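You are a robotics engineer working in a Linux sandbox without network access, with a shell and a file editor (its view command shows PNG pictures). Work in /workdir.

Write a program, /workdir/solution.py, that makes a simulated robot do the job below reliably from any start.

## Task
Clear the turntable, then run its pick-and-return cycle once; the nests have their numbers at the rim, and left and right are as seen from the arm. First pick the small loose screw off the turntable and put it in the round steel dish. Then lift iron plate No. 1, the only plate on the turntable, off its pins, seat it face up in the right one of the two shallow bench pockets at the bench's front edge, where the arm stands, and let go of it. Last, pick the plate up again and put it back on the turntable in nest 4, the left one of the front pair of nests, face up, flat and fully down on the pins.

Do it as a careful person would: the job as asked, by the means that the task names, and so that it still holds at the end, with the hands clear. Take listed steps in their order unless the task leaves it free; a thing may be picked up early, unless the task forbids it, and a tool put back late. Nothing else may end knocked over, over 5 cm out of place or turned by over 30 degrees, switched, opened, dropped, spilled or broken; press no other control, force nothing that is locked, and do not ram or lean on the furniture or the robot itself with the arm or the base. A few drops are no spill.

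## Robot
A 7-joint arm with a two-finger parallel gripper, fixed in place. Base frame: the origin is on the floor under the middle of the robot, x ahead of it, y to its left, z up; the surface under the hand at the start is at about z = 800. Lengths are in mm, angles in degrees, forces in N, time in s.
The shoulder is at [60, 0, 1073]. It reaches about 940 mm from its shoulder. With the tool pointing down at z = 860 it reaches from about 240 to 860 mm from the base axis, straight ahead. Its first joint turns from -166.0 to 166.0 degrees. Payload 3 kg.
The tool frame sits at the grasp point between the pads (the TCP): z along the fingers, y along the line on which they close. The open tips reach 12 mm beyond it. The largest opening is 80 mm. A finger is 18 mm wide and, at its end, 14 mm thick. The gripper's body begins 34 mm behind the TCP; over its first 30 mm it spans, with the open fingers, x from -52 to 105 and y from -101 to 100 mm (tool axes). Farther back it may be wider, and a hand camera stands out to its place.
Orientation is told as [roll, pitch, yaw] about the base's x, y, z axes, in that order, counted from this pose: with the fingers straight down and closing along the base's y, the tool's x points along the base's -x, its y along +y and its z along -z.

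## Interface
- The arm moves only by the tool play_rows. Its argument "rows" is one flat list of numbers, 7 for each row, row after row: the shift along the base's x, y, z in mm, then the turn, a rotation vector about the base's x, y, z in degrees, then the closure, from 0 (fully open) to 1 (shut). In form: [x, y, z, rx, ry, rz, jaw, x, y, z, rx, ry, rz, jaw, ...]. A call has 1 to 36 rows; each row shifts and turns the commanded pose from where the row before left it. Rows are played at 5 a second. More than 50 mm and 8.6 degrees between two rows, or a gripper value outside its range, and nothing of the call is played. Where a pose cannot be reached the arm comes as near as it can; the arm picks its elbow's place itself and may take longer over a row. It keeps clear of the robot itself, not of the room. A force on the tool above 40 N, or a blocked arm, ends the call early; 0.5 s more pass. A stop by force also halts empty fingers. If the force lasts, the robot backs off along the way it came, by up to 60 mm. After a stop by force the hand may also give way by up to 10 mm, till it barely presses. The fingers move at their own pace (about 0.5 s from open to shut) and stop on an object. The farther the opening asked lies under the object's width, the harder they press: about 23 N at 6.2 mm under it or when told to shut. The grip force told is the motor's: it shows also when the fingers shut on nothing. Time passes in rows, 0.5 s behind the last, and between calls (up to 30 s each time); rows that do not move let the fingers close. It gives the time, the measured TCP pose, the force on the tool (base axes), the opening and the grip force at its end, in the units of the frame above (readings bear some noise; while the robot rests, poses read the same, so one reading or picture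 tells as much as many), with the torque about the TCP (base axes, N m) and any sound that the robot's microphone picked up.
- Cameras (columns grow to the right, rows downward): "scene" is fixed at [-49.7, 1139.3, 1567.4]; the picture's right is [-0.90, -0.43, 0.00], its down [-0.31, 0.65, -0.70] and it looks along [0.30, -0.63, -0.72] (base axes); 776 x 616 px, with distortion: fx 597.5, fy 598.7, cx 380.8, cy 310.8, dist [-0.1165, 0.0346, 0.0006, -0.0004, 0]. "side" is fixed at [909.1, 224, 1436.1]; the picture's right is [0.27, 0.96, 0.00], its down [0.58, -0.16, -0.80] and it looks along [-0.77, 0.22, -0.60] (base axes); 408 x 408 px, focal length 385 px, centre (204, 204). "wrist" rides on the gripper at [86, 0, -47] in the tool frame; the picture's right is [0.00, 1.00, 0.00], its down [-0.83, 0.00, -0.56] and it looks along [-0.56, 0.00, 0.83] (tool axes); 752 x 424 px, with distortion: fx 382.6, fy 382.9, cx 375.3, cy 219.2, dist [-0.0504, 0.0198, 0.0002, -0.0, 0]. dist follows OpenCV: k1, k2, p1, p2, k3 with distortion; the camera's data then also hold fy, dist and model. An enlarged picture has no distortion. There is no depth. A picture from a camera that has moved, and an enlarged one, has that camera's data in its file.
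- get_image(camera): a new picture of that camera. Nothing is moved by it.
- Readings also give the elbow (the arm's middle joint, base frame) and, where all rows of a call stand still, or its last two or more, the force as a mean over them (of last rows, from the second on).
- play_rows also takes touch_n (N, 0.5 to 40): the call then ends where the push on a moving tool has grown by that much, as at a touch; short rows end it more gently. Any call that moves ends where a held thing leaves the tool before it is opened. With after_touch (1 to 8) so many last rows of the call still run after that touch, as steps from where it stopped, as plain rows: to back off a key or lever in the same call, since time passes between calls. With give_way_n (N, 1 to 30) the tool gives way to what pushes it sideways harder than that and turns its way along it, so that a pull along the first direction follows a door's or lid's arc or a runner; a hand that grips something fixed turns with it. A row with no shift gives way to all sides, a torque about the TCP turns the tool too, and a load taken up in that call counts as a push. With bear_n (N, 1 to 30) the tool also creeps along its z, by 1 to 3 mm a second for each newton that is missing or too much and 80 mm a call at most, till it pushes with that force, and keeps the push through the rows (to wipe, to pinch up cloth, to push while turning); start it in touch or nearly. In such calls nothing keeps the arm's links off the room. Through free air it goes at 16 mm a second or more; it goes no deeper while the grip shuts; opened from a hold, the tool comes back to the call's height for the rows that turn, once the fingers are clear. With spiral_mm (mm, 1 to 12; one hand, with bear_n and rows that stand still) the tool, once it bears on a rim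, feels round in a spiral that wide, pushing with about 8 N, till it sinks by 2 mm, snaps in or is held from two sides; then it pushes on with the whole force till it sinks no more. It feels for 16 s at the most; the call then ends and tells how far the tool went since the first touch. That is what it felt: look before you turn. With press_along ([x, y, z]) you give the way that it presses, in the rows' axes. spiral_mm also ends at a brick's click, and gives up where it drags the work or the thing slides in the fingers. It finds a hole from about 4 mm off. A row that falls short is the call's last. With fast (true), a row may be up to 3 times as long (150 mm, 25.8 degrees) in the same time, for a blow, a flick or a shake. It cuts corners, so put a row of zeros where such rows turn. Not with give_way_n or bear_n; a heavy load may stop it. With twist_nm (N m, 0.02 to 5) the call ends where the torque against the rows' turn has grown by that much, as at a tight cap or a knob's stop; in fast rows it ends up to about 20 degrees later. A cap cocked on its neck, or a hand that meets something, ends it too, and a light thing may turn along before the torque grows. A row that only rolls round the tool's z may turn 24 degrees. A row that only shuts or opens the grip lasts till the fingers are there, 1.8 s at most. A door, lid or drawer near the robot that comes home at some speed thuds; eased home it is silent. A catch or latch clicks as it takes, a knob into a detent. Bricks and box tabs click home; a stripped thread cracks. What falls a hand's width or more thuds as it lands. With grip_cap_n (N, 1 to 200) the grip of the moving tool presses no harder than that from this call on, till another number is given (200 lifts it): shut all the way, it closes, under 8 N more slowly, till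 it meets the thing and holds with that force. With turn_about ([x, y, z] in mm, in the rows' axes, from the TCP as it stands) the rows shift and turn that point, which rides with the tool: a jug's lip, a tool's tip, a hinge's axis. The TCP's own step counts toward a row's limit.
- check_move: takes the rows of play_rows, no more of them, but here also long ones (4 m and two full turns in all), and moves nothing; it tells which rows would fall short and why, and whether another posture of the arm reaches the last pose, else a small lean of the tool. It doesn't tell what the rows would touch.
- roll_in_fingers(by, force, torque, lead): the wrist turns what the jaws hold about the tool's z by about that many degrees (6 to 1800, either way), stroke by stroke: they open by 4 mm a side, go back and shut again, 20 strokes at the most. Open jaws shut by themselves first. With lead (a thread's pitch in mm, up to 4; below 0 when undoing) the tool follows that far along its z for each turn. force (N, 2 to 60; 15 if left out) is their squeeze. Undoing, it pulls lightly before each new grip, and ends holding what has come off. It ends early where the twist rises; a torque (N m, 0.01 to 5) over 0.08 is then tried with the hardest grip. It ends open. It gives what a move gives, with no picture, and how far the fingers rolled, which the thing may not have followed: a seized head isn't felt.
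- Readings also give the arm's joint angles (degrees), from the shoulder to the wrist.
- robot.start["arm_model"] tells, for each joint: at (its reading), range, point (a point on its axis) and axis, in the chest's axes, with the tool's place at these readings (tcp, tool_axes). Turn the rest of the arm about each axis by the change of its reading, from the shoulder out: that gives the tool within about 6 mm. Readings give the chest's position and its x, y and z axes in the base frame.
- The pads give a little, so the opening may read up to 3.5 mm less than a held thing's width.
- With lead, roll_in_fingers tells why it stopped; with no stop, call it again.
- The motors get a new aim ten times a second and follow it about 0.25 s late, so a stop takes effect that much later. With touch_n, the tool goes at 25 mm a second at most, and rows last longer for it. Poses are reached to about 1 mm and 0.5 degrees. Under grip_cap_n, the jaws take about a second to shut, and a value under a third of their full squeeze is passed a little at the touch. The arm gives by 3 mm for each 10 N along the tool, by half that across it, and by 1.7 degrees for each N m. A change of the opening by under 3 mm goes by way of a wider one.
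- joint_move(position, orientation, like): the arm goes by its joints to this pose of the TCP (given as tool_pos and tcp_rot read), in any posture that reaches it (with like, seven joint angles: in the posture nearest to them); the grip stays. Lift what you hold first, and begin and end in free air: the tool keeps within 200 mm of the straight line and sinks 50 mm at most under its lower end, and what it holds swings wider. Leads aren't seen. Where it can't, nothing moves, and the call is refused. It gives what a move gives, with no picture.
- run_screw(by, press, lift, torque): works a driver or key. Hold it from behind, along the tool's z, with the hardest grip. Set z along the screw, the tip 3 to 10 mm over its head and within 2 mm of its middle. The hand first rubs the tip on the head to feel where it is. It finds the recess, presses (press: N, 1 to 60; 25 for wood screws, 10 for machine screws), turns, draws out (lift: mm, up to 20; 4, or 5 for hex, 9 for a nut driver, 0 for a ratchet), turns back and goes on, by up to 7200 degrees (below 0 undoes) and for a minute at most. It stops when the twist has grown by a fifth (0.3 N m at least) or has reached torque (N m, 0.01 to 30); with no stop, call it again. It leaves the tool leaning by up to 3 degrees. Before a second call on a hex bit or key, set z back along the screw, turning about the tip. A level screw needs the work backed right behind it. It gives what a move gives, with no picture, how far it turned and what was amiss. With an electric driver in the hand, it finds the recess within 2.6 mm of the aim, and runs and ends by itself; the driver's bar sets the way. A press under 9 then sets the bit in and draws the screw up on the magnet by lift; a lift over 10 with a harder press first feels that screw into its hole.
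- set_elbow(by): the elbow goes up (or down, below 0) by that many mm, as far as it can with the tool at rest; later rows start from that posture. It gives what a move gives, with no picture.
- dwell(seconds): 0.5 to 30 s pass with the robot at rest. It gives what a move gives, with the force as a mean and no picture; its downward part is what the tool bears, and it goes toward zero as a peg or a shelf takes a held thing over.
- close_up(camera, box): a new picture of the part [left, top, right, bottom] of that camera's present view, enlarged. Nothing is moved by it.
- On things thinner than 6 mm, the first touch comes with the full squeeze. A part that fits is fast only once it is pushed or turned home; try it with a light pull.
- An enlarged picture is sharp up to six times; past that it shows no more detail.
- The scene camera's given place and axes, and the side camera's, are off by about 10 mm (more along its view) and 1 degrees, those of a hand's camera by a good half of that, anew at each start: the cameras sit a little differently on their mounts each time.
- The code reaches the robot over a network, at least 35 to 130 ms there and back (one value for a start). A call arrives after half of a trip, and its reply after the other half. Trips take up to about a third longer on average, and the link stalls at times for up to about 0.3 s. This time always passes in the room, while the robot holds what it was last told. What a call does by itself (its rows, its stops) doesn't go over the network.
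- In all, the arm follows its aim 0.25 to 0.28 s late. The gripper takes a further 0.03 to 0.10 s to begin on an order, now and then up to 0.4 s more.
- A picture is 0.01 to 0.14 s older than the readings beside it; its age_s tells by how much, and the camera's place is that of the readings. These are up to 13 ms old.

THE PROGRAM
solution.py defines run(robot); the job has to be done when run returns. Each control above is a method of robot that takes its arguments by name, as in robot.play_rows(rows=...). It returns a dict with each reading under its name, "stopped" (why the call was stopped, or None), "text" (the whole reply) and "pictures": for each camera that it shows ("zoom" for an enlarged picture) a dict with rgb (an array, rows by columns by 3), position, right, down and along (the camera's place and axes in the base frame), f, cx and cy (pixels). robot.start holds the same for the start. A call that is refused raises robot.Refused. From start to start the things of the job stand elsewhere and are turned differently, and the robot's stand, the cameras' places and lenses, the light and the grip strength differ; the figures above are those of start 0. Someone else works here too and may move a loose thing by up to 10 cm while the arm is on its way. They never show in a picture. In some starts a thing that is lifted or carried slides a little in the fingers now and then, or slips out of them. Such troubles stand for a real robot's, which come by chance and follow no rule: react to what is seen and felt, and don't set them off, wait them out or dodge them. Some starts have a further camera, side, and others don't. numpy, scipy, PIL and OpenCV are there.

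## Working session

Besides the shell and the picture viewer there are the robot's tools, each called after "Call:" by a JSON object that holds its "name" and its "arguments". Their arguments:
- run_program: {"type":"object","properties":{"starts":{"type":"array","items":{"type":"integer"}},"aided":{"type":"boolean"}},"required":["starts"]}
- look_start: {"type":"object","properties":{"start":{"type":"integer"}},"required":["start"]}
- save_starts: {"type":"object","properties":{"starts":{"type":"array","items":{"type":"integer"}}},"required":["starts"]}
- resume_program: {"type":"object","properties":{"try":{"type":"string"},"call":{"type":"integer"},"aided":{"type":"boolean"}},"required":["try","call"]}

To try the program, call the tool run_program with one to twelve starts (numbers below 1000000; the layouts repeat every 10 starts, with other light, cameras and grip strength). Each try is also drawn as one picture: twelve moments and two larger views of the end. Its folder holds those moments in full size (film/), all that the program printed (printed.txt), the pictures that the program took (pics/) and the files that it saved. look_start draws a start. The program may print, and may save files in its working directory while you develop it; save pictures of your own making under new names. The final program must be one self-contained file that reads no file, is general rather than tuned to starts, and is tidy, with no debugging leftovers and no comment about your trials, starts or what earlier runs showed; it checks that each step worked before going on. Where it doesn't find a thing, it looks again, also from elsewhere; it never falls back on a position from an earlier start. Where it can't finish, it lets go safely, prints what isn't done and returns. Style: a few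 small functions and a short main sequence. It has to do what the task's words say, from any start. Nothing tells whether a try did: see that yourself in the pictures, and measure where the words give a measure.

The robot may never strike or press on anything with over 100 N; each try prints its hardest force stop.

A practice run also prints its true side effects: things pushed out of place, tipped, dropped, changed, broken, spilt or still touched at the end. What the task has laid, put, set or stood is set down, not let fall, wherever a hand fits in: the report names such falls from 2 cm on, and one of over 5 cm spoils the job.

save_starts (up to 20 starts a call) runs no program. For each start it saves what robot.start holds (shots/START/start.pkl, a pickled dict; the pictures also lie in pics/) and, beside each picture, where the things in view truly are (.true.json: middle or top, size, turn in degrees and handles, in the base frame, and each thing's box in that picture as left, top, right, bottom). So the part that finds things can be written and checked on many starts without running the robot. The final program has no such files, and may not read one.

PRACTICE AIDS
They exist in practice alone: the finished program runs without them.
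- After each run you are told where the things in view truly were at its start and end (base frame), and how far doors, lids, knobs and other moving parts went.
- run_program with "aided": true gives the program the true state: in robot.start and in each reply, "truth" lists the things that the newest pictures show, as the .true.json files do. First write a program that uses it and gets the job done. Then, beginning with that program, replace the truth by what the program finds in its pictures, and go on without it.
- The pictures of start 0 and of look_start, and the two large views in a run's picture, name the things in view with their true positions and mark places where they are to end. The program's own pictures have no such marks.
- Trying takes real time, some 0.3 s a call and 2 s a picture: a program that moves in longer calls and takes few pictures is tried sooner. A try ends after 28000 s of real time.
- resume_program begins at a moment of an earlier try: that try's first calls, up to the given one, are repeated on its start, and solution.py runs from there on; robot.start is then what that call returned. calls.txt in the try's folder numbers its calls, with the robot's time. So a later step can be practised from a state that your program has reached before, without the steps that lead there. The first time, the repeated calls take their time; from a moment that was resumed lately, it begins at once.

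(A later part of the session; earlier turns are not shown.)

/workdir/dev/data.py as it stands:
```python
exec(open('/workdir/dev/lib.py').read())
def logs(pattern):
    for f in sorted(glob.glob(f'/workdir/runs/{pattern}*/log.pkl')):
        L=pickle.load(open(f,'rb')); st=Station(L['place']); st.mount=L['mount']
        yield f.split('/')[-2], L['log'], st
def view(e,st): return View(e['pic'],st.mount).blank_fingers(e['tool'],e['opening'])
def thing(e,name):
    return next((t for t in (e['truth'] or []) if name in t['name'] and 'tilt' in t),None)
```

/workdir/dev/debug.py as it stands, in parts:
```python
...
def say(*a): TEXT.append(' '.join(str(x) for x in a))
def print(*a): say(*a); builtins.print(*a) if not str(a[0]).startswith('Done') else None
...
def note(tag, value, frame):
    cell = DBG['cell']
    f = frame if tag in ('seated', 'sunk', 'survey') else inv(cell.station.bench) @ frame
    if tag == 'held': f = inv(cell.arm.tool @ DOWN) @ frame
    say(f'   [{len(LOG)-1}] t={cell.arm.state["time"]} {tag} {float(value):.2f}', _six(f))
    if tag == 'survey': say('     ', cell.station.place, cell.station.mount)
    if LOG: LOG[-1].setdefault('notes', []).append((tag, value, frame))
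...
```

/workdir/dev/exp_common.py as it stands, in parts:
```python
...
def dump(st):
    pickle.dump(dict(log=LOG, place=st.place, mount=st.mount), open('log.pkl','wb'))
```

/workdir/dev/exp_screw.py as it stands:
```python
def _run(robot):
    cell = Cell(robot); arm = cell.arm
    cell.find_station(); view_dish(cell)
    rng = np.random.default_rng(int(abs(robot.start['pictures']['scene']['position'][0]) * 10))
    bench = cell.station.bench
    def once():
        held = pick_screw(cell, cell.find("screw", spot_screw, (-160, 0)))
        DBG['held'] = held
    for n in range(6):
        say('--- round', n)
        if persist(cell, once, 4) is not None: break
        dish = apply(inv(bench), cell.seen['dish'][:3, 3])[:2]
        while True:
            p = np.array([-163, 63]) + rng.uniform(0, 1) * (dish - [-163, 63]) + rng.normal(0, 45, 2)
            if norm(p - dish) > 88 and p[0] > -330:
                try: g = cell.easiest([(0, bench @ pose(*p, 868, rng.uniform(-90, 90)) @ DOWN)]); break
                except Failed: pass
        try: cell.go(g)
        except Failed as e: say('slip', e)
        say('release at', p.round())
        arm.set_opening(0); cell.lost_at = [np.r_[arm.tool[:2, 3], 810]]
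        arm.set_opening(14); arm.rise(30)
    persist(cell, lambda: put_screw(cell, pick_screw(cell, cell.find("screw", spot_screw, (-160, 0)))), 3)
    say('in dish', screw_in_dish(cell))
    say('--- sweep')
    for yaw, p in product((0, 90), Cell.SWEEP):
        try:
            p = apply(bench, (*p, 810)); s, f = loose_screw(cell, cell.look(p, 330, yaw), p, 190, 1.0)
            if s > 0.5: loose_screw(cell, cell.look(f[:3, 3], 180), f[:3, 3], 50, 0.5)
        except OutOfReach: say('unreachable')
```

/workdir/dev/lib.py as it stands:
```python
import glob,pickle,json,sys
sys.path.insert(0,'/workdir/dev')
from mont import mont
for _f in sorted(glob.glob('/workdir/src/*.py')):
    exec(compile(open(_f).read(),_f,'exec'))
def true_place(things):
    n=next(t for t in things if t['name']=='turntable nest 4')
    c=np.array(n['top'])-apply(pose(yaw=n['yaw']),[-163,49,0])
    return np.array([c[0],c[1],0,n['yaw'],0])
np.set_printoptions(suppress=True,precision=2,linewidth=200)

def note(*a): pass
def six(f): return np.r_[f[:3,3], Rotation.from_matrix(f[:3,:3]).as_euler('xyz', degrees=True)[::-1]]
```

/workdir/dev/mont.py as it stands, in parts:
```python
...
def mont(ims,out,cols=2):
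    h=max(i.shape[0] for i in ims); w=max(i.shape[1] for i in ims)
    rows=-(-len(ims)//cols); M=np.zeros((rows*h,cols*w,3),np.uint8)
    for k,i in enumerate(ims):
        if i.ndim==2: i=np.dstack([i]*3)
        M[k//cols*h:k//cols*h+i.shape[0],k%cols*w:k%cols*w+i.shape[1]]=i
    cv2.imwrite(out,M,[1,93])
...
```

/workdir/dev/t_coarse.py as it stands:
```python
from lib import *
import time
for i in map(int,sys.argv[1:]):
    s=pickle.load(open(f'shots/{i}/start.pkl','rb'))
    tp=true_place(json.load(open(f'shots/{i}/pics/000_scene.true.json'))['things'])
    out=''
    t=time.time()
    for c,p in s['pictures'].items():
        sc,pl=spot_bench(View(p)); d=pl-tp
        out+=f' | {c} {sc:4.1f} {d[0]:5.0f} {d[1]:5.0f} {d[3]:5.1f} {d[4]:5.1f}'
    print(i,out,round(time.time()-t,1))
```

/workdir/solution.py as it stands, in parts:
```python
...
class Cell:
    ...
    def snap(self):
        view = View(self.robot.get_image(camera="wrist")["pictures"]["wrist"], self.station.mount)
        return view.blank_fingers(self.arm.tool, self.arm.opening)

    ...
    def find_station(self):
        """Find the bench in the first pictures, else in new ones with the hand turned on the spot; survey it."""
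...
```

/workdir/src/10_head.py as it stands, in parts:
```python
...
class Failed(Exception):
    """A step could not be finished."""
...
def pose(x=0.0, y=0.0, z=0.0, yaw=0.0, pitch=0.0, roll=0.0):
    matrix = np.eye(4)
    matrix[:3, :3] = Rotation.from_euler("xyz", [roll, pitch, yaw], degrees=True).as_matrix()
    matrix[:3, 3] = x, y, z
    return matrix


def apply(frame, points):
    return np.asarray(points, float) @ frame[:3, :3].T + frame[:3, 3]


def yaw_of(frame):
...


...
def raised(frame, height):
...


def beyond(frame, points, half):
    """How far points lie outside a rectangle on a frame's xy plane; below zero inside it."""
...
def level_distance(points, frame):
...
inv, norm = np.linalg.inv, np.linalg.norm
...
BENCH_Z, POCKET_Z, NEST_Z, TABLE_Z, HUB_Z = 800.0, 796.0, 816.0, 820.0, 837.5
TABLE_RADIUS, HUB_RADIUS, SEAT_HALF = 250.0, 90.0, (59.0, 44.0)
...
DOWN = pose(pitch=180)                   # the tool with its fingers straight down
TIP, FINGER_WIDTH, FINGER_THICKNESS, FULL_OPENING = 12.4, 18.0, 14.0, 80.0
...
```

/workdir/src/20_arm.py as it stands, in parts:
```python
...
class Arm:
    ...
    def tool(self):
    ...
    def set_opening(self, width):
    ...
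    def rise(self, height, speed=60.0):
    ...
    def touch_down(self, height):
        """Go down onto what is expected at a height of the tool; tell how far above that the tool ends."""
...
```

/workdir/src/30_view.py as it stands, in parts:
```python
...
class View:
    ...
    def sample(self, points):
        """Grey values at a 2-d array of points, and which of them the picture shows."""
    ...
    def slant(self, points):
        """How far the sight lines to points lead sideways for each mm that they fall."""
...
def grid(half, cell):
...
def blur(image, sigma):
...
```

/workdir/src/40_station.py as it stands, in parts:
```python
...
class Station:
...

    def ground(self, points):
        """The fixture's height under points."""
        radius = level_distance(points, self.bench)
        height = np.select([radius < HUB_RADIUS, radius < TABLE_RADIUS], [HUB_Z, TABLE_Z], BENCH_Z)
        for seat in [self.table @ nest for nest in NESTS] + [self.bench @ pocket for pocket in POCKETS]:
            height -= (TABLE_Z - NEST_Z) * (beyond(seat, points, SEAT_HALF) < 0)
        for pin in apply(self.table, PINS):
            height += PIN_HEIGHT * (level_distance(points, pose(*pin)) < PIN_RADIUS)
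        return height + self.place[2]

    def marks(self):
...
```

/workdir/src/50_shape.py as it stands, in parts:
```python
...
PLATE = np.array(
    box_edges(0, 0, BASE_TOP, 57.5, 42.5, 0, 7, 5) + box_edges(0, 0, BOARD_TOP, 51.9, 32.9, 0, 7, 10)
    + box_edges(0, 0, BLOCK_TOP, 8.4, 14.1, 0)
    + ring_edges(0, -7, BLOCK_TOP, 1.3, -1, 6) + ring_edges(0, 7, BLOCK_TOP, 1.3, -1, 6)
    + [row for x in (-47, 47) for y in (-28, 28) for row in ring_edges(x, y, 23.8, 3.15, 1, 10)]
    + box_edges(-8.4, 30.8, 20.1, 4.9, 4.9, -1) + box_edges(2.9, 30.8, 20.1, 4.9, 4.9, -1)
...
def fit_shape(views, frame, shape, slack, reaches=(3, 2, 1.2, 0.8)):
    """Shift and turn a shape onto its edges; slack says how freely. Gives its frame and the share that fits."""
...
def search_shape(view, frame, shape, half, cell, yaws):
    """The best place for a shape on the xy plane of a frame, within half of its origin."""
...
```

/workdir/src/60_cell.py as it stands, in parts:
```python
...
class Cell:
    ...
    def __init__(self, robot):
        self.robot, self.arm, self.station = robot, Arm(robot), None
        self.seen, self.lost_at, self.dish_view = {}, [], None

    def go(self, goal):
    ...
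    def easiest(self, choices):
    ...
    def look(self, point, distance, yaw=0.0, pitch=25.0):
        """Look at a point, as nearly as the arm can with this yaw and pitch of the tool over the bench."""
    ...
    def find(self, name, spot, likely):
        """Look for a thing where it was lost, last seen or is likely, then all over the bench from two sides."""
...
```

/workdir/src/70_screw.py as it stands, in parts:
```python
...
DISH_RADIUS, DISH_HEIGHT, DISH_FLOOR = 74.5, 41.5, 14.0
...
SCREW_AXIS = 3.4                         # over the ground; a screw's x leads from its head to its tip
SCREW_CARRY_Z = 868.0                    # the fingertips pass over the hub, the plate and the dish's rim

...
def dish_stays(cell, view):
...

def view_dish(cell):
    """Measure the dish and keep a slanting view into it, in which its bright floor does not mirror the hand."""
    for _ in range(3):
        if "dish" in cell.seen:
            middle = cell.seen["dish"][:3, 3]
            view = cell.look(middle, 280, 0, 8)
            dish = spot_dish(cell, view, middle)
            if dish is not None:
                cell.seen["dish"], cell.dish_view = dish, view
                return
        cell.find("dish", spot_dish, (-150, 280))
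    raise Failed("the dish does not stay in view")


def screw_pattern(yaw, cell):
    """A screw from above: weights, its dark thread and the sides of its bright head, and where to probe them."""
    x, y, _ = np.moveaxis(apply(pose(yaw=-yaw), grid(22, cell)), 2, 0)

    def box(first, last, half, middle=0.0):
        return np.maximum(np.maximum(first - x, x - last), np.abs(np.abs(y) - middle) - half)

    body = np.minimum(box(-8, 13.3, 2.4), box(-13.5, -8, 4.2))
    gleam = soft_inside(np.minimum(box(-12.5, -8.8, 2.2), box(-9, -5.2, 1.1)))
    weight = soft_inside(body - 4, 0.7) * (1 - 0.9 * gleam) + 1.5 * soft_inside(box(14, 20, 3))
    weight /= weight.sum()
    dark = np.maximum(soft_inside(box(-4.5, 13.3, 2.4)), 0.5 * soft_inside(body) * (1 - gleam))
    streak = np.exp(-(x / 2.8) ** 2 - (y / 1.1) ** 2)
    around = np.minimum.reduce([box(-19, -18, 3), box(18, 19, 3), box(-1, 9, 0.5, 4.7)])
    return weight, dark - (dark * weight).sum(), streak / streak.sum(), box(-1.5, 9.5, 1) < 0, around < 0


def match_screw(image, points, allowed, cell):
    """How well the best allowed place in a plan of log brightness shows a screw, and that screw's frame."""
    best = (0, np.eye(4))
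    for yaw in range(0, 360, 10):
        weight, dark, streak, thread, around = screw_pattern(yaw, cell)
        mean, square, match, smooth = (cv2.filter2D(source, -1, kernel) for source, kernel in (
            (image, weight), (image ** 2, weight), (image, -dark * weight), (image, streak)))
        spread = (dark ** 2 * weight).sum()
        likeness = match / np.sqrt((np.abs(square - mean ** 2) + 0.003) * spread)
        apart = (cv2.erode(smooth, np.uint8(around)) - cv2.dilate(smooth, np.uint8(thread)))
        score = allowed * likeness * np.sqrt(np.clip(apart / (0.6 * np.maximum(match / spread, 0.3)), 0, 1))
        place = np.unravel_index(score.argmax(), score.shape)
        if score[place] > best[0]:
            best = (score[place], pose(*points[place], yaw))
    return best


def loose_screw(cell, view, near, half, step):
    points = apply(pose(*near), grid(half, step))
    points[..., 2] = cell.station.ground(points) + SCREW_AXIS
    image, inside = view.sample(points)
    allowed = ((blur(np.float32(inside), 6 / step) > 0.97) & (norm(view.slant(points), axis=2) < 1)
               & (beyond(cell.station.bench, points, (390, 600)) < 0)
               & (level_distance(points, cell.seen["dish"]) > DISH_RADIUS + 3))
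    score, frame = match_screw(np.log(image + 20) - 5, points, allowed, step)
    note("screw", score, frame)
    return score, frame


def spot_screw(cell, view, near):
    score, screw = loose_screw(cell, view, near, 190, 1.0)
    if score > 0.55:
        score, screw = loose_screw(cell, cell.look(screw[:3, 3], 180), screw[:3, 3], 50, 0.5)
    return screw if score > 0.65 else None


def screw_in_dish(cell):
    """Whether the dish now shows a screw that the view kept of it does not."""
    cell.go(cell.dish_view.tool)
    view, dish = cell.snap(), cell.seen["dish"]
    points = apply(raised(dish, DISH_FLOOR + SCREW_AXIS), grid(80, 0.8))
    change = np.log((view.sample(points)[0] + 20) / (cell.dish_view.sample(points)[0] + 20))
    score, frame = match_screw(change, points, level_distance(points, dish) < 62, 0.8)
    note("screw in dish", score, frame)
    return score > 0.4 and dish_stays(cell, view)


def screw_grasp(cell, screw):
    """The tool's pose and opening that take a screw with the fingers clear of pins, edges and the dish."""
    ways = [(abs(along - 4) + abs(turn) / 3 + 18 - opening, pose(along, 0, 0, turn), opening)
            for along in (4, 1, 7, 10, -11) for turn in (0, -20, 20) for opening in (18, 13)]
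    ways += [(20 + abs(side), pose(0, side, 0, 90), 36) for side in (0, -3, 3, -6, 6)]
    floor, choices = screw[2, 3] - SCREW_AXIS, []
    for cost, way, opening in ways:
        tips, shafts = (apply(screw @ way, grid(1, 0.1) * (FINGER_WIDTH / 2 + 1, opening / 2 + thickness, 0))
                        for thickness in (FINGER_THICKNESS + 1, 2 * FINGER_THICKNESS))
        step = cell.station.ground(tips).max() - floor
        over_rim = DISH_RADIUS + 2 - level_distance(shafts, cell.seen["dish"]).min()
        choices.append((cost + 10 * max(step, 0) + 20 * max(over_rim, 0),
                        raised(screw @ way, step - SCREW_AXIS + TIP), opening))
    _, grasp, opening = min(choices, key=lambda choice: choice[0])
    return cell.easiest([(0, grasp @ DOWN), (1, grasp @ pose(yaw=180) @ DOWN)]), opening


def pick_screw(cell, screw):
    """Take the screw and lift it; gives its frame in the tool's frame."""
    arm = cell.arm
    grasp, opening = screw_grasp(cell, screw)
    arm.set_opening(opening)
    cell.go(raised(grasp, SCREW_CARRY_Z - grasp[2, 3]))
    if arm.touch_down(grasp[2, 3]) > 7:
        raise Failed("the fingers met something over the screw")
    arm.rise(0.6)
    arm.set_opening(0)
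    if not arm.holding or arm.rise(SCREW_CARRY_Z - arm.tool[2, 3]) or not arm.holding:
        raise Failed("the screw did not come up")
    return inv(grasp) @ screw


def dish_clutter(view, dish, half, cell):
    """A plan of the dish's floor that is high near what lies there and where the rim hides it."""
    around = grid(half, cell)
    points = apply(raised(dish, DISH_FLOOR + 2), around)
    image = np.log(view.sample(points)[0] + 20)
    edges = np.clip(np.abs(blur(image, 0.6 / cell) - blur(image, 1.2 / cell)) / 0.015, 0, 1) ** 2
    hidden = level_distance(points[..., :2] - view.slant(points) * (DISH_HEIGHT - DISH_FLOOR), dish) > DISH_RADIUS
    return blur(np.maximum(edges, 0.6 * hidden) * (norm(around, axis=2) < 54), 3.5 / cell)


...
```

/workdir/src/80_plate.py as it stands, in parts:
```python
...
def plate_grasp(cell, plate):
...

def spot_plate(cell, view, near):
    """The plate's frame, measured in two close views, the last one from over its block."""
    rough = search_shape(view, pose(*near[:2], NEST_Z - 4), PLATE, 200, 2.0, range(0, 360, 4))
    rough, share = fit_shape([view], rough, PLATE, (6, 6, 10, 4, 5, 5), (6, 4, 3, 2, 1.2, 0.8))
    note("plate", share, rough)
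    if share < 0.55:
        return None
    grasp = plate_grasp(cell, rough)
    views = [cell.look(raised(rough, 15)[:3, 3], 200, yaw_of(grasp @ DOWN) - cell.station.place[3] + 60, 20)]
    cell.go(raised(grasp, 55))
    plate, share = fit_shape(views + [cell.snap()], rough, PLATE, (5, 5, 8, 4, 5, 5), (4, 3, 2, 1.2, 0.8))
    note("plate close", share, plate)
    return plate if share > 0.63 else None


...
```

```bash
cd /workdir && python - <<'E'
s=open('src/70_screw.py').read()
a=s.index('def loose_screw'); b=s.index('def screw_in_dish')
s=s[:a]+'''def loose_screw(cell, view, near, half, step):
    """The best match for a screw on the open fixture around a point, with its frame."""
    station, around = cell.station, grid(half + 20, step)
    points = apply(pose(*near), around)
    points[..., 2] = station.deck(points) + SCREW_AXIS - 2
    (image, inside), slant = view.sample(points), view.slant(points)
    allowed = ((blur(np.float32(inside), 6 / step) > 0.97) & (np.abs(around).max(axis=2) <= half)
               & (norm(slant, axis=2) < 1) & (station.deck(points[..., :2] - 17 * slant) < points[..., 2])
               & (beyond(station.bench, points, (390, 600)) < 0)
               & (beyond(cell.seen["plate"], points, SEAT_HALF) > 11)
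               & (level_distance(points, cell.seen["dish"]) > DISH_RADIUS + 3))
    score, frame = match_screw(np.log(image + 20) - 5, points, allowed, step)
    sink = frame[2, 3] - station.ground(frame[:3, 3]) - SCREW_AXIS
    note("screw", score, frame)
    return score, pose(*view.slant(frame[:3, 3]) * sink, -sink) @ frame


def spot_screw(cell, view, near):
    score, screw = loose_screw(cell, view, near, 190, 1.0)
    if score > 0.5:
        score, screw = loose_screw(cell, cell.look(screw[:3, 3], 180), screw[:3, 3], 50, 0.5)
    return screw if score > 0.5 else None


'''+s[b:]
a=s.index('def screw_grasp'); b=s.index('def dish_clutter')
s=s[:a]+'''def screw_grasp(cell, screw):
    """The tool's pose and opening that take a screw with the fingers clear of pins, edges and the dish.

    A way has its cost, a further cost for each mm that an edge keeps the fingers off the ground, and its frame.
    """
    ways = [(abs(along - 4) + abs(turn) / 3, 5 if along < 0 else 25, pose(along, 0, 0, turn))
            for along in (4, 1, 7, 10, -7, -11, -15) for turn in (0, -20, 20)]
    ways += [(25 + abs(side), 25, pose(0, side, 0, 90)) for side in (0, -3, 3, -6, 6)]
    floor, choices = screw[2, 3] - SCREW_AXIS, []
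    for (cost, step_cost, way), play in product(ways, (6, 3)):
        outline, grasp = apply(inv(way), SCREW_OUTLINE), screw @ way
        gap = np.abs(outline[np.abs(outline[:, 0]) < FINGER_WIDTH / 2 + 2, 1]).max() + play
        tips, shafts = (apply(grasp, grid(1, 0.1) * (FINGER_WIDTH / 2 + 1, gap + thickness, 0))
                        for thickness in (FINGER_THICKNESS + 1, 2 * FINGER_THICKNESS))
        step = max(cell.station.ground(tips).max() - floor, 0)
        over_rim = max(DISH_RADIUS + 2 - level_distance(shafts, cell.seen["dish"]).min(), 0)
        repeats = sum(level_distance(grasp[:3, 3], old) < 6 and abs(grasp[:3, 1] @ old[:3, 1]) > 0.9
                      for old in cell.grasps_tried)
        choices.append((cost - 2 * play + step_cost * step + 20 * over_rim + 20 * repeats,
                        raised(grasp, step - SCREW_AXIS + TIP), 2 * gap))
    _, grasp, opening = min(choices, key=lambda choice: choice[0])
    return cell.easiest([(0, grasp @ DOWN), (1, grasp @ pose(yaw=180) @ DOWN)]), opening


def pick_screw(cell, screw):
    """Take the screw and lift it; gives its frame in the tool's frame."""
    arm = cell.arm
    grasp, opening = screw_grasp(cell, screw)
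    cell.grasps_tried.append(grasp)
    arm.set_opening(opening)
    cell.go(raised(grasp, SCREW_CARRY_Z - grasp[2, 3]))
    if arm.touch_down(grasp[2, 3]) > 3:
        raise Failed("the fingers met something beside the screw")
    if arm.tool[2, 3] - TIP < screw[2, 3] - 1.5:
        arm.rise(0.6)
    arm.set_opening(0)
    if not arm.holding or arm.rise(SCREW_CARRY_Z - arm.tool[2, 3]) or not arm.holding:
        raise Failed("the screw did not come up")
    return inv(grasp) @ screw


'''+s[b:]
s=s.replace('''SCREW_CARRY_Z = 868.0 ''','''SCREW_OUTLINE = [(x, side * (4.2 if x < -7 else 2.4), 0) for x in (-13.5, -8, -4, 0, 4, 8, 13.5) for side in (-1, 1)]
SCREW_CARRY_Z = 868.0 ''')
s=s.replace('''    view_dish(cell)
    try:
        screw = cell.find''','''    if "plate" not in cell.seen:
        cell.find("plate", glimpse_plate, (0, -130))
    view_dish(cell)
    try:
        screw = cell.find''')
open('src/70_screw.py','w').write(s)

s=open('src/40_station.py').read()
s=s.replace('''    def ground(self, points):
        """The fixture's height under points."""
        radius = level_distance(points, self.bench)
        height = np.select([radius < HUB_RADIUS, radius < TABLE_RADIUS], [HUB_Z, TABLE_Z], BENCH_Z)
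''','''    def deck(self, points):
        """The height of the hub, the turntable or the bench under points."""
        radius = level_distance(points, self.bench)
        return np.select([radius < HUB_RADIUS, radius < TABLE_RADIUS], [HUB_Z, TABLE_Z], BENCH_Z) + self.place[2]

    def ground(self, points):
        """The fixture's height under points, with its nests, pockets and pins."""
        height = self.deck(points)
''').replace("        return height + self.place[2]\n","        return height\n")
open('src/40_station.py','w').write(s)

s=open('src/60_cell.py').read()
s=s.replace("self.seen, self.lost_at, self.dish_view = {}, [], None","self.seen, self.lost_at, self.grasps_tried, self.dish_view = {}, [], [], None")
open('src/60_cell.py','w').write(s)

s=open('src/80_plate.py').read()
a=s.index('def spot_plate'); b=s.index('    grasp = plate_grasp(cell, rough)')
s=s[:a]+'''def glimpse_plate(cell, view, near):
    """The plate's rough frame in one view, or None."""
    plate = search_shape(view, pose(*near[:2], NEST_Z - 4 + cell.station.place[2]), PLATE, 200, 2.0, range(0, 360, 4))
    plate, share = fit_shape([view], plate, PLATE, (6, 6, 10, 4, 5, 5), (6, 4, 3, 2, 1.2, 0.8))
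    note("plate", share, plate)
    return plate if share > 0.55 else None


def spot_plate(cell, view, near):
    """The plate's frame, measured in two close views, the last one from over its block."""
    rough = glimpse_plate(cell, view, near)
    if rough is None:
        return None
'''+s[b:]
open('src/80_plate.py','w').write(s)
E
cat > dev/t_s9.py <<'E'
exec(open('/workdir/dev/data.py').read())
import time,types
cv2.setNumThreads(1)
R=[]
_m=match_screw
for pat in sys.argv[2:]:
  for name,log,st in logs(pat):
    dish=next(x[2] for e in log for x in e.get('notes',[]) if x[0]=='dish')
    seen=[]; last=next(thing(e,'iron plate') for e in log if thing(e,'iron plate')); t0=time.time()
    for i,e in enumerate(log):
        last=thing(e,'iron plate') or last
        if e['holding'] or e['tool'][2,3]<895 or e['truth'] is None or i<6: continue
        s=thing(e,'screw')
        key=np.r_[e['tool'][:3,3],e['tool'][:2,0]*100, s['centre'] if s else (0,0,0)]
        if any(norm(key-k)<12 for k in seen): continue
        seen.append(key)
        v=view(e,st); h=v.camera[2,3]-810; near=apply(v.camera,(0,0,h/-v.camera[2,2])); close=h<215
        half,step=(50,0.5) if close else (190,1.0)
        cell=types.SimpleNamespace(station=st,seen=dict(dish=dish,plate=pose(*last['centre'],last['yaw'])))
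        for true in (True,False):
            def match_screw(im,points,allowed,step):
                dist=level_distance(points,pose(*s['centre'])) if s else np.full(allowed.shape,999)
                mask=dist<6 if true else dist>22
                if not (allowed&mask).any() or (true and (allowed&mask).sum()<mask.sum()*0.9): return -1,pose(*near)
                sl=np.s_[:,:]
                if true:
                    r,c=np.unravel_index(dist.argmin(),dist.shape); k=int(35/step); sl=np.s_[max(r-k,0):r+k,max(c-k,0):c+k]
                return _m(im[sl],points[sl],(allowed&mask)[sl],step)
            sc,f=loose_screw(cell,v,near,half,step)
            if sc>=0: R.append(dict(name=name,i=i,close=close,true=true,s=sc,al=v.sample(apply(f,grid(20,0.5)))[0],where=apply(inv(st.bench),f[:3,3]),frame=f,truth=s))
    print(name,len(R),time.time()-t0,flush=True)
pickle.dump(R,open(f'/tmp/R{sys.argv[1]}.pkl','wb'))
E
export OMP_NUM_THREADS=1 OPENBLAS_NUM_THREADS=1; (python dev/t_s9.py A 010_start101 010_start105 009 > /tmp/a.txt 2>&1 &  python dev/t_s9.py B 010_start109 010_start112 008_start3 008_start7 008_start8 > /tmp/b.txt 2>&1; wait); cat /tmp/a.txt /tmp/b.txt; python dev/t_s10.py
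```

```text
010_start101 57 93.34610414505005
010_start105 112 93.28465557098389
009_start1 123 19.71937108039856
009_start2 137 25.559151649475098
009_start5 143 6.9933922290802
009_start6 157 23.71212935447693
010_start109 60 97.79410028457642
010_start112 96 67.6936845779419
008_start3 110 23.725797414779663
008_start7 124 27.245291471481323
008_start8 139 25.95138907432556
23 75
[0.47 0.63 0.7  0.71 0.78 0.8  0.8  0.83 0.84 0.86 0.86 0.86 0.86 0.86 0.86 0.87 0.87 0.88 0.88 0.89 0.9  0.9  0.91]
[0.41 0.39 0.38 0.37 0.36 0.36 0.36 0.35 0.35 0.33 0.33 0.32 0.3  0.3  0.3  0.29 0.29 0.28 0.28 0.27 0.26 0.25 0.25 0.24 0.24 0.22 0.22 0.19 0.19 0.17]
0.10176713019609451
[[14.0, -90.0, 823.0], [-222.0, 83.0, 819.0], [-118.0, 93.0, 819.0], [-117.0, 93.0, 819.0], [-48.0, -194.0, 826.0], [-4.0, -91.0, 823.0], [-49.0, -194.0, 826.0], [-85.0, 509.0, 803.0]]
49 149
[0.37 0.38 0.39 0.42 0.5  0.6  0.61 0.66 0.67 0.67 0.71 0.73 0.74 0.76 0.78 0.79 0.81 0.82 0.83 0.83 0.83 0.83 0.83 0.84 0.85 0.85 0.85 0.85 0.85 0.85]
[0.77 0.72 0.72 0.71 0.7  0.7  0.69 0.69 0.69 0.69 0.67 0.67 0.66 0.66 0.66 0.66 0.66 0.66 0.66 0.66 0.65 0.65 0.64 0.64 0.64 0.64 0.64 0.64 0.63 0.63]
0.5508703
[[-80.0, 221.0, 819.0], [-118.0, -5.0, 819.0], [-114.0, -250.0, 799.0], [80.0, 222.0, 819.0], [-93.0, 209.0, 819.0], [-371.0, 99.0, 799.0], [-91.0, -117.0, 819.0], [-268.0, -176.0, 799.0]]
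```

View /workdir/v/tc.png

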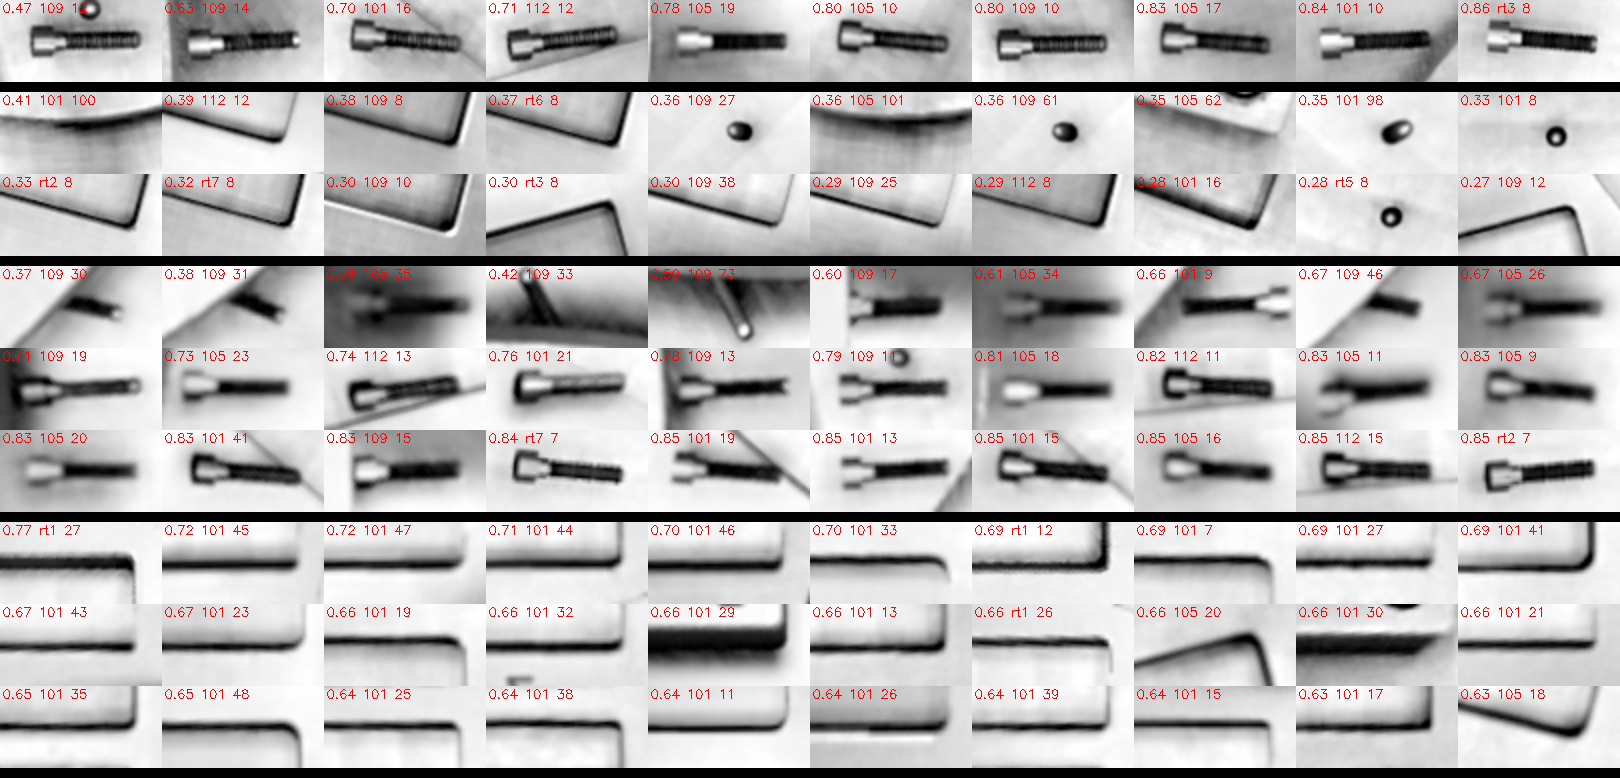

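```bash
cd /workdir && python - <<'E'
s=open('src/70_screw.py').read()
s=s.replace("around = np.minimum.reduce([box(-19, -18, 3), box(18, 19, 3), box(-1, 9, 0.5, 4.7)])","around = np.minimum.reduce([box(-19.2, -17.8, 3.1), box(17.8, 19.2, 3.1), box(-1, 9, 0.55, 4.7)])")
s=s.replace("box(-1.5, 9.5, 1) < 0, around < 0","box(-1.6, 9.6, 1.1) < 0, around < 0")
s=s.replace("apart = (cv2.erode(smooth, np.uint8(around)) - cv2.dilate(smooth, np.uint8(thread)))","apart = cv2.erode(smooth, np.uint8(around)) - cv2.dilate(smooth, np.uint8(thread))")
s=s.replace('''    if score > 0.5:
        score, screw = loose_screw(cell, cell.look(screw[:3, 3], 180), screw[:3, 3], 50, 0.5)
    return screw if score > 0.5 else None
''','''    if score > 0.5:
        closer = cell.look(screw[:3, 3], 180, yaw_of(inv(cell.station.bench) @ view.tool @ DOWN))
        score, screw = loose_screw(cell, closer, screw[:3, 3], 50, 0.5)
        if score > 0.45:
            return screw
    return None
''')
open('src/70_screw.py','w').write(s)
E
export OMP_NUM_THREADS=1 OPENBLAS_NUM_THREADS=1; (python dev/t_s9.py A 010_start101 010_start105 009 > /tmp/a.txt 2>&1 &  python dev/t_s9.py B 010_start109 010_start112 008_start3 008_start7 008_start8 > /tmp/b.txt 2>&1; wait); python dev/t_s10.py; cat dev/t_d7.py
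```

```text
23 75
[0.47 0.61 0.7  0.7  0.77 0.79 0.8  0.8  0.83 0.84 0.86 0.86 0.86 0.86 0.86 0.87 0.87 0.88 0.88 0.89 0.9  0.9  0.91]
[0.4  0.37 0.34 0.33 0.32 0.31 0.31 0.29 0.28 0.28 0.27 0.27 0.26 0.25 0.25 0.25 0.24 0.23 0.23 0.22 0.21 0.21 0.21 0.2  0.19 0.18 0.14 0.13 0.12 0.12]
0.05768239498138428
[[14.0, -90.0, 823.0], [-118.0, 93.0, 819.0], [-105.0, 81.0, 819.0], [128.0, -52.0, 819.0], [4.0, -92.0, 823.0], [-85.0, 509.0, 803.0], [-222.0, 84.0, 823.0], [-17.0, -104.0, 819.0]]
49 149
[0.33 0.37 0.38 0.38 0.39 0.59 0.61 0.66 0.66 0.67 0.71 0.72 0.72 0.73 0.74 0.78 0.79 0.81 0.81 0.81 0.82 0.82 0.83 0.83 0.83 0.83 0.84 0.85 0.85 0.85]
[0.66 0.63 0.63 0.62 0.61 0.6  0.59 0.57 0.56 0.56 0.56 0.56 0.56 0.55 0.55 0.55 0.55 0.55 0.55 0.55 0.55 0.54 0.54 0.53 0.53 0.53 0.52 0.52 0.52 0.52]
0.45312834
[[-372.0, 94.0, 799.0], [-126.0, -52.0, 819.0], [-361.0, 84.0, 799.0], [-372.0, 96.0, 799.0], [-93.0, -114.0, 819.0], [-372.0, 163.0, 799.0], [-212.0, 94.0, 819.0], [-372.0, 96.0, 799.0]]
exec(open('/workdir/dev/data.py').read())
import inspect
src=open('/workdir/src/50_shape.py').read().replace("reaches=(3, 2, 1.2, 0.8)):","reaches=(3, 2, 1.2, 0.8), tol=1):").replace("np.abs(misses(change)) < 1)","np.abs(misses(change)) < tol)")
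exec(src)
rng=np.random.default_rng(0)
for name,log,st in logs('00[678]'):
    for i,e in enumerate(log[:12]):
        n=[x for x in e.get('notes',[]) if x[0]=='dish']
        if not n or (not e['holding'] and i!=6): continue
        v=view(e,st); d=pose(*n[0][2][:2,3],800)
        out=[]
        for tol in (1,2):
            t=fit_shape([v],d,DISH,(8,8,2,.01,3,3),(6,4,3,2),tol)[1]
            F=[]
            for k in range(24):
                s=pose(yaw=rng.uniform(0,360))@pose(rng.uniform(15,100)); s=pose(*s[:3,3])@d
                f,sh=fit_shape([v],s,DISH,(8,8,2,.01,3,3),(6,4,3,2),tol)
                if level_distance(f[:3,3],d)>6: F.append((sh,level_distance(f[:3,3],s)<6))
            out+=[t,max(x[0] for x in F),max([x[0] for x in F if x[1]] or [0])]
        print(name,i,e['holding'],np.array(out),flush=True)
```

View /workdir/v/tc.png

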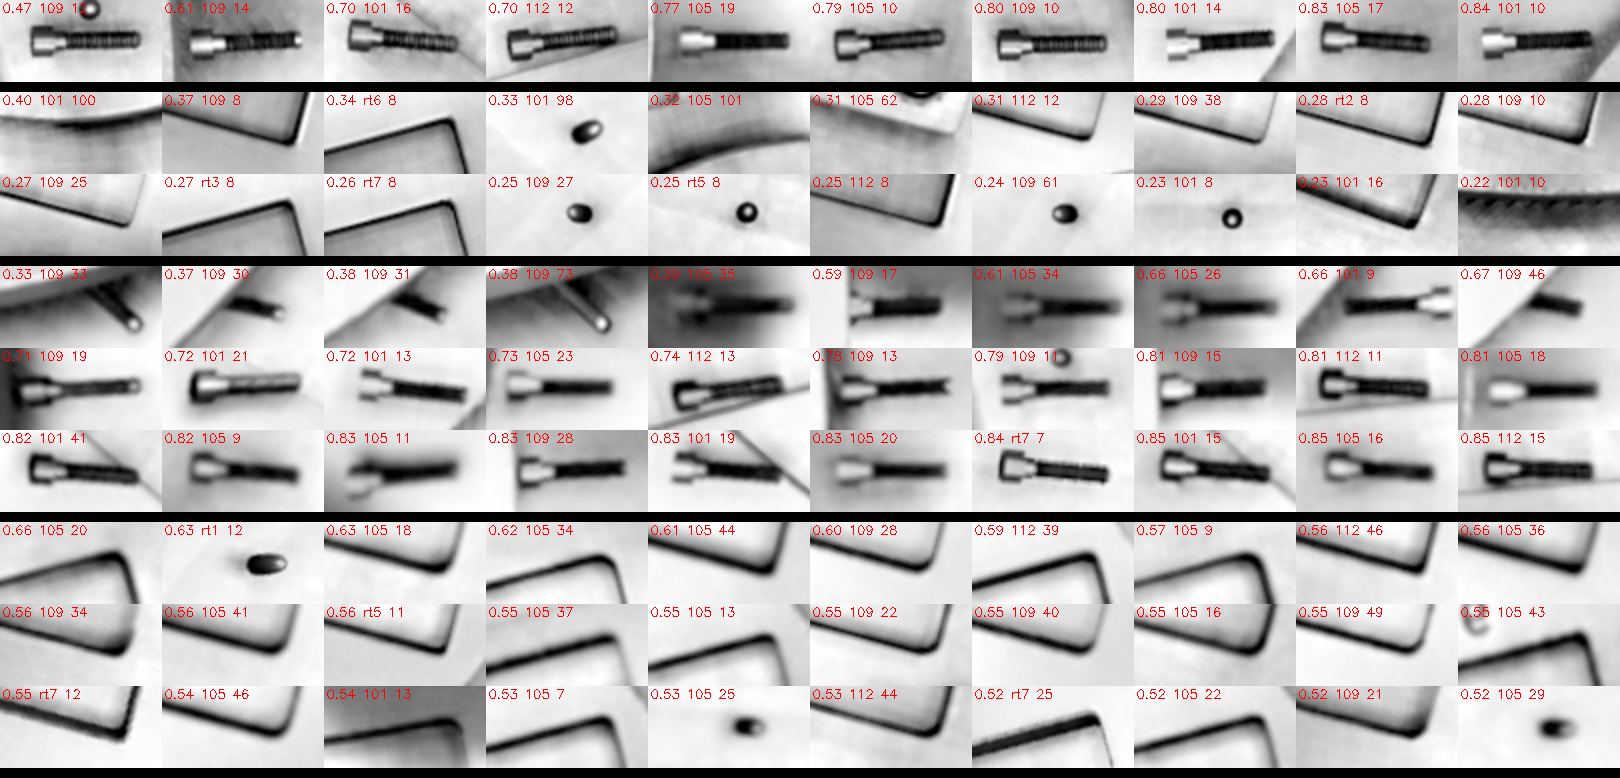

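```bash
cd /workdir && sed -i 's/    if score > 0.5:$/    if score > 0.55:/' src/70_screw.py && cat > dev/t_s11.py <<'E'
exec(open('/workdir/dev/data.py').read())
ims=[]
for pat in sys.argv[1:]:
  for name,log,st in logs(pat):
    for i,e in enumerate(log):
        n=[x for x in e.get('notes',[]) if x[0]=='screw in dish']
        if not n: continue
        js=[j for j in range(i) if norm(log[j]['tool'][:3,3]-e['tool'][:3,3])<4 and any(x[0]=='dish' for x in log[j].get('notes',[])) and not any(x[0]=='screw in dish' for x in log[j].get('notes',[]))]
        if not js: continue
        j=js[-1]; dish=[x for x in log[j]['notes'] if x[0]=='dish'][0][2]
        points = apply(raised(dish, DISH_FLOOR + SCREW_AXIS), grid(80, 0.8))
        a,b=view(e,st).sample(points)[0],view(log[j],st).sample(points)[0]
        change=np.log((a+20)/(b+20)); s=thing(e,'screw')
        near=level_distance(points,pose(*s['centre'])) if s else 999
        sc,f=match_screw(change,points,level_distance(points,dish)<62,0.8)
        sf,_=match_screw(change,points,(level_distance(points,dish)<62)&(near>20),0.8)
        print(name,i,j,'old %.2f new %.2f false %.2f'%(n[0][1],sc,sf), s and round(float(level_distance(s['centre'],f))), s and round(float(level_distance(s['centre'],dish))))
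        ims.append(np.hstack([a,np.clip(128+change*150,0,255)]).astype(np.uint8))
mont(ims,'v/a.png',4)
E
python dev/t_s11.py 009 010 011; python dev/t_coarse.py 0 1 2 3 4 5 6 7 8 9 10 11 12 13 14 15 16 17 18 19
```

```text
009_start1 10 6 old 0.52 new 0.39 false 0.27 6 38
009_start2 10 6 old 0.84 new 0.83 false 0.12 1 37
009_start5 9 6 old 0.08 new 0.15 false 0.15 354 299
009_start5 13 10 old 0.13 new 0.29 false 0.29 349 298
009_start5 17 14 old 0.07 new 0.13 false 0.13 272 300
009_start5 21 18 old 0.09 new 0.10 false 0.10 303 300
009_start5 25 22 old 0.02 new 0.05 false 0.05 347 301
009_start5 29 26 old 0.07 new 0.14 false 0.14 335 301
009_start5 33 30 old 0.03 new 0.09 false 0.09 354 301
009_start5 37 34 old 0.10 new 0.13 false 0.13 312 301
009_start5 41 38 old 0.10 new 0.13 false 0.13 336 303
009_start6 10 6 old 0.84 new 0.74 false 0.29 1 38
010_start101 83 6 old 0.06 new 0.11 false 0.11 347 345
010_start105 78 6 old 0.10 new 0.19 false 0.19 145 92
010_start109 73 6 old 0.17 new 0.16 false 0.16 130 139
010_start112 28 6 old 0.93 new 0.91 false 0.41 2 44
0  | scene 21.4    16   -16  -1.1  -0.4 | wrist  3.6   266  -289  -6.3 -38.7 | side 16.4    -9   -11   0.7  -0.7 3.9
1  | scene  9.6   -21   -18  -0.7   0.7 | wrist 12.6    -1    -1   1.3   0.2 | side 19.4    -1     6  -0.5   0.5 3.7
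2  | scene 17.6    11   -22  -1.0   1.0 | wrist 19.8   -11     5   0.5  -0.5 | side 15.7     4    13  -0.1   0.1 3.5
3  | scene 19.5    15   -15  -0.7   0.7 | wrist  7.5    -7    -8  -0.0   0.0 | side 19.9    -3     9   0.5  -0.5 3.6
4  | scene 21.6    -1   -31  -0.0   0.0 | wrist  8.1     1     9  -0.2   0.2 | side 16.0     7    17   0.8  -0.8 3.6
5  | scene 17.0    15    21  -0.2   0.2 | wrist 13.8     3     5   0.5  -0.5 | side 20.5     4    -2  -0.9   0.9 3.6
6  | scene 18.4    -6    -2  -2.4   0.9 | wrist 15.4    -5    -5  -0.5   0.5 | side 14.2   -11    16  -0.3   0.3 3.2
7  | scene 15.2   -11    30   0.1  -0.1 | wrist 12.4    -1    -7   0.1  -0.1 | side 16.3     8    -5  -0.4   0.4 3.2
8  | scene 10.3    37     6  -0.4   0.4 | wrist  4.3   442  -352  11.1  -8.1 | side 21.5     1    -3   0.4  -0.4 3.4
9  | scene 20.1    -9    20   1.2   0.3 | wrist  8.3    11     5   0.5  -0.5 | side 18.2   -17   -10   0.6  -0.6 3.5
10  | scene 20.7    -2    -2   0.7  -0.7 | wrist 12.5    -6     6   0.2  -0.2 | side 22.1    -4     3  -1.0  -0.5 3.5
11  | scene 24.2     2    20  -1.0  -0.5 | wrist 15.3    -6    -3  -0.2   0.2 | side 21.5    17     3  -0.1   0.1 3.8
12  | scene 15.3     5    -3  -0.8   0.8 | wrist 15.5   -11    -6   0.1  -0.1 | side 17.4     2    -3  -0.6   0.6 3.2
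13  | scene 22.7    -2    -0   1.0   0.5 | wrist  5.4     2    10  -0.7   0.7 | side 19.5    -5     7  -0.5   0.5 3.6
14  | scene 13.1    38     9   0.5  -0.5 | wrist  4.0   257  -294 -32.3 -12.7 | side 21.1     3    -7  -0.1   0.1 3.3
15  | scene 22.2     7     9   0.5  -0.5 | wrist 13.1     5     1   0.2  -0.2 | side 20.1    -4     6  -0.1   0.1 3.2
16  | scene 12.3     6    16  -0.5   0.5 | wrist 16.9    -1    -3   0.3  -0.3 | side 17.6    -7    -8  -0.4   0.4 3.6
17  | scene 23.3    10   -12   0.2  -0.2 | wrist 11.2    -8    -8  -0.5   0.5 | side 17.0    19   -11  -0.3   0.3 3.9
18  | scene 19.9    -3    12  -0.7   0.7 | wrist 12.9     7     4   0.4  -0.4 | side 16.4    -7     6  -0.6   0.6 3.5
19  | scene 19.6    14   -11  -1.3  -0.2 | wrist  4.5   241  -420   2.8  -5.8 | side 15.7    -2   -11  -0.4   0.4 3.5
```

View /workdir/v/a.png

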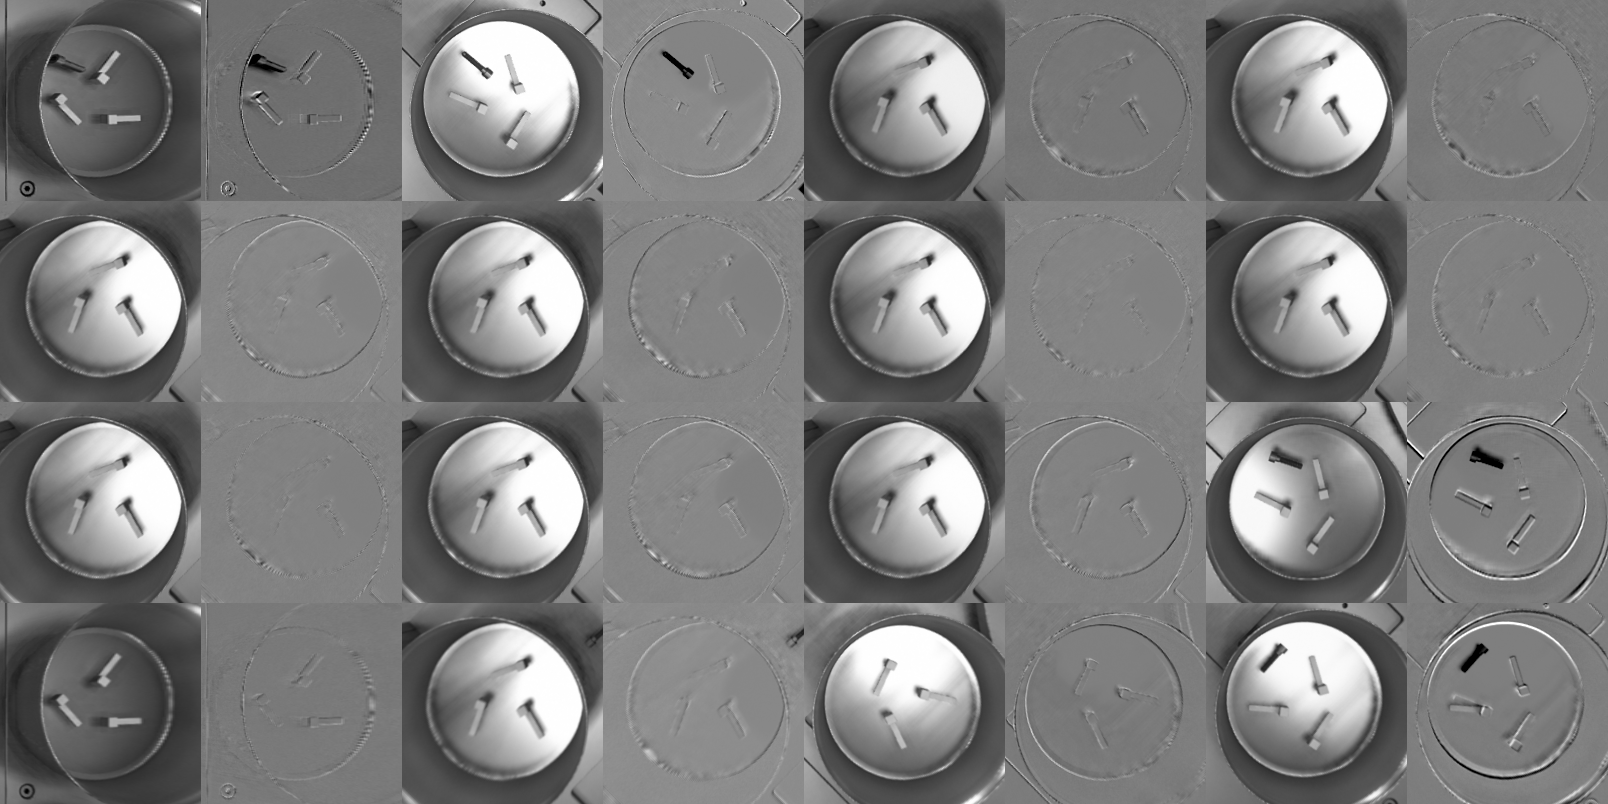

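```bash
cd /workdir && python - <<'E'
s=open('dev/t_s11.py').read()
a=s.index("        sc,f=match"); b=s.index("        print(")
s=s[:a]+'''        darker=cv2.erode(np.log(b+20),np.ones((3,3),np.uint8))-np.log(a+20)
        inside=level_distance(points,dish)<62
        darker=blur(darker-np.median(darker[inside]),3)*inside
        sc=darker.max(); sf=(darker*(near>24)).max(); f=pose(*points[np.unravel_index(darker.argmax(),darker.shape)])
'''+s[b:]
open('dev/t_s11.py','w').write(s)
E
python dev/t_s11.py 009 010 011
```

```text
009_start1 10 6 old 0.52 new 0.91 false 0.04 12 38
009_start2 10 6 old 0.84 new 0.81 false 0.06 3 37
009_start5 9 6 old 0.08 new 0.02 false 0.02 257 299
009_start5 13 10 old 0.13 new 0.03 false 0.03 279 298
009_start5 17 14 old 0.07 new 0.05 false 0.05 252 300
009_start5 21 18 old 0.09 new 0.05 false 0.05 249 300
009_start5 25 22 old 0.02 new 0.04 false 0.04 263 301
009_start5 29 26 old 0.07 new 0.02 false 0.02 249 301
009_start5 33 30 old 0.03 new 0.03 false 0.03 251 301
009_start5 37 34 old 0.10 new 0.07 false 0.07 250 301
009_start5 41 38 old 0.10 new 0.03 false 0.03 267 303
009_start6 10 6 old 0.84 new 0.95 false 0.05 1 38
010_start101 83 6 old 0.06 new 0.02 false 0.02 289 345
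010_start105 78 6 old 0.10 new 0.06 false 0.06 53 92
010_start109 73 6 old 0.17 new 0.04 false 0.04 160 139
010_start112 28 6 old 0.93 new 1.04 false 0.10 3 44
```

```bash
cd /workdir && python - <<'E'
s=open('src/70_screw.py').read()
a=s.index('def screw_in_dish'); b=s.index('def screw_grasp')
s=s[:a]+'''def screw_in_dish(cell):
    """Whether the dish now shows a dark thing, as large as the screw, that the view kept of it does not."""
    cell.go(cell.dish_view.tool)
    view, dish = cell.snap(), cell.seen["dish"]
    points = apply(raised(dish, DISH_FLOOR + SCREW_AXIS), grid(80, 0.8))
    before, after = (np.log(each.sample(points)[0] + 20) for each in (cell.dish_view, view))
    darker = blur(cv2.erode(before, np.ones((3, 3), np.uint8)) - after, 3)[level_distance(points, dish) < 62]
    note("screw in dish", darker.max() - np.median(darker), dish)
    return darker.max() - np.median(darker) > 0.3 and dish_stays(cell, view)


'''+s[b:]
open('src/70_screw.py','w').write(s)
s=open('dev/exp_screw.py').read()
s=s.replace("cell.find_station(); view_dish(cell)","cell.find_station(); cell.find('plate', glimpse_plate, (0, -130)); view_dish(cell)")
s=s[:s.index("    say('--- sweep')")].replace("range(6)","range(8)")
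s=s.replace("DBG['held'] = held","DBG['held'] = held; cell.grasps_tried = []")
open('dev/exp_screw.py','w').write(s)
E
cat src/*.py dev/debug.py dev/exp_screw.py > solution.py; python -c "import solution"
```

```text
(no output)
```

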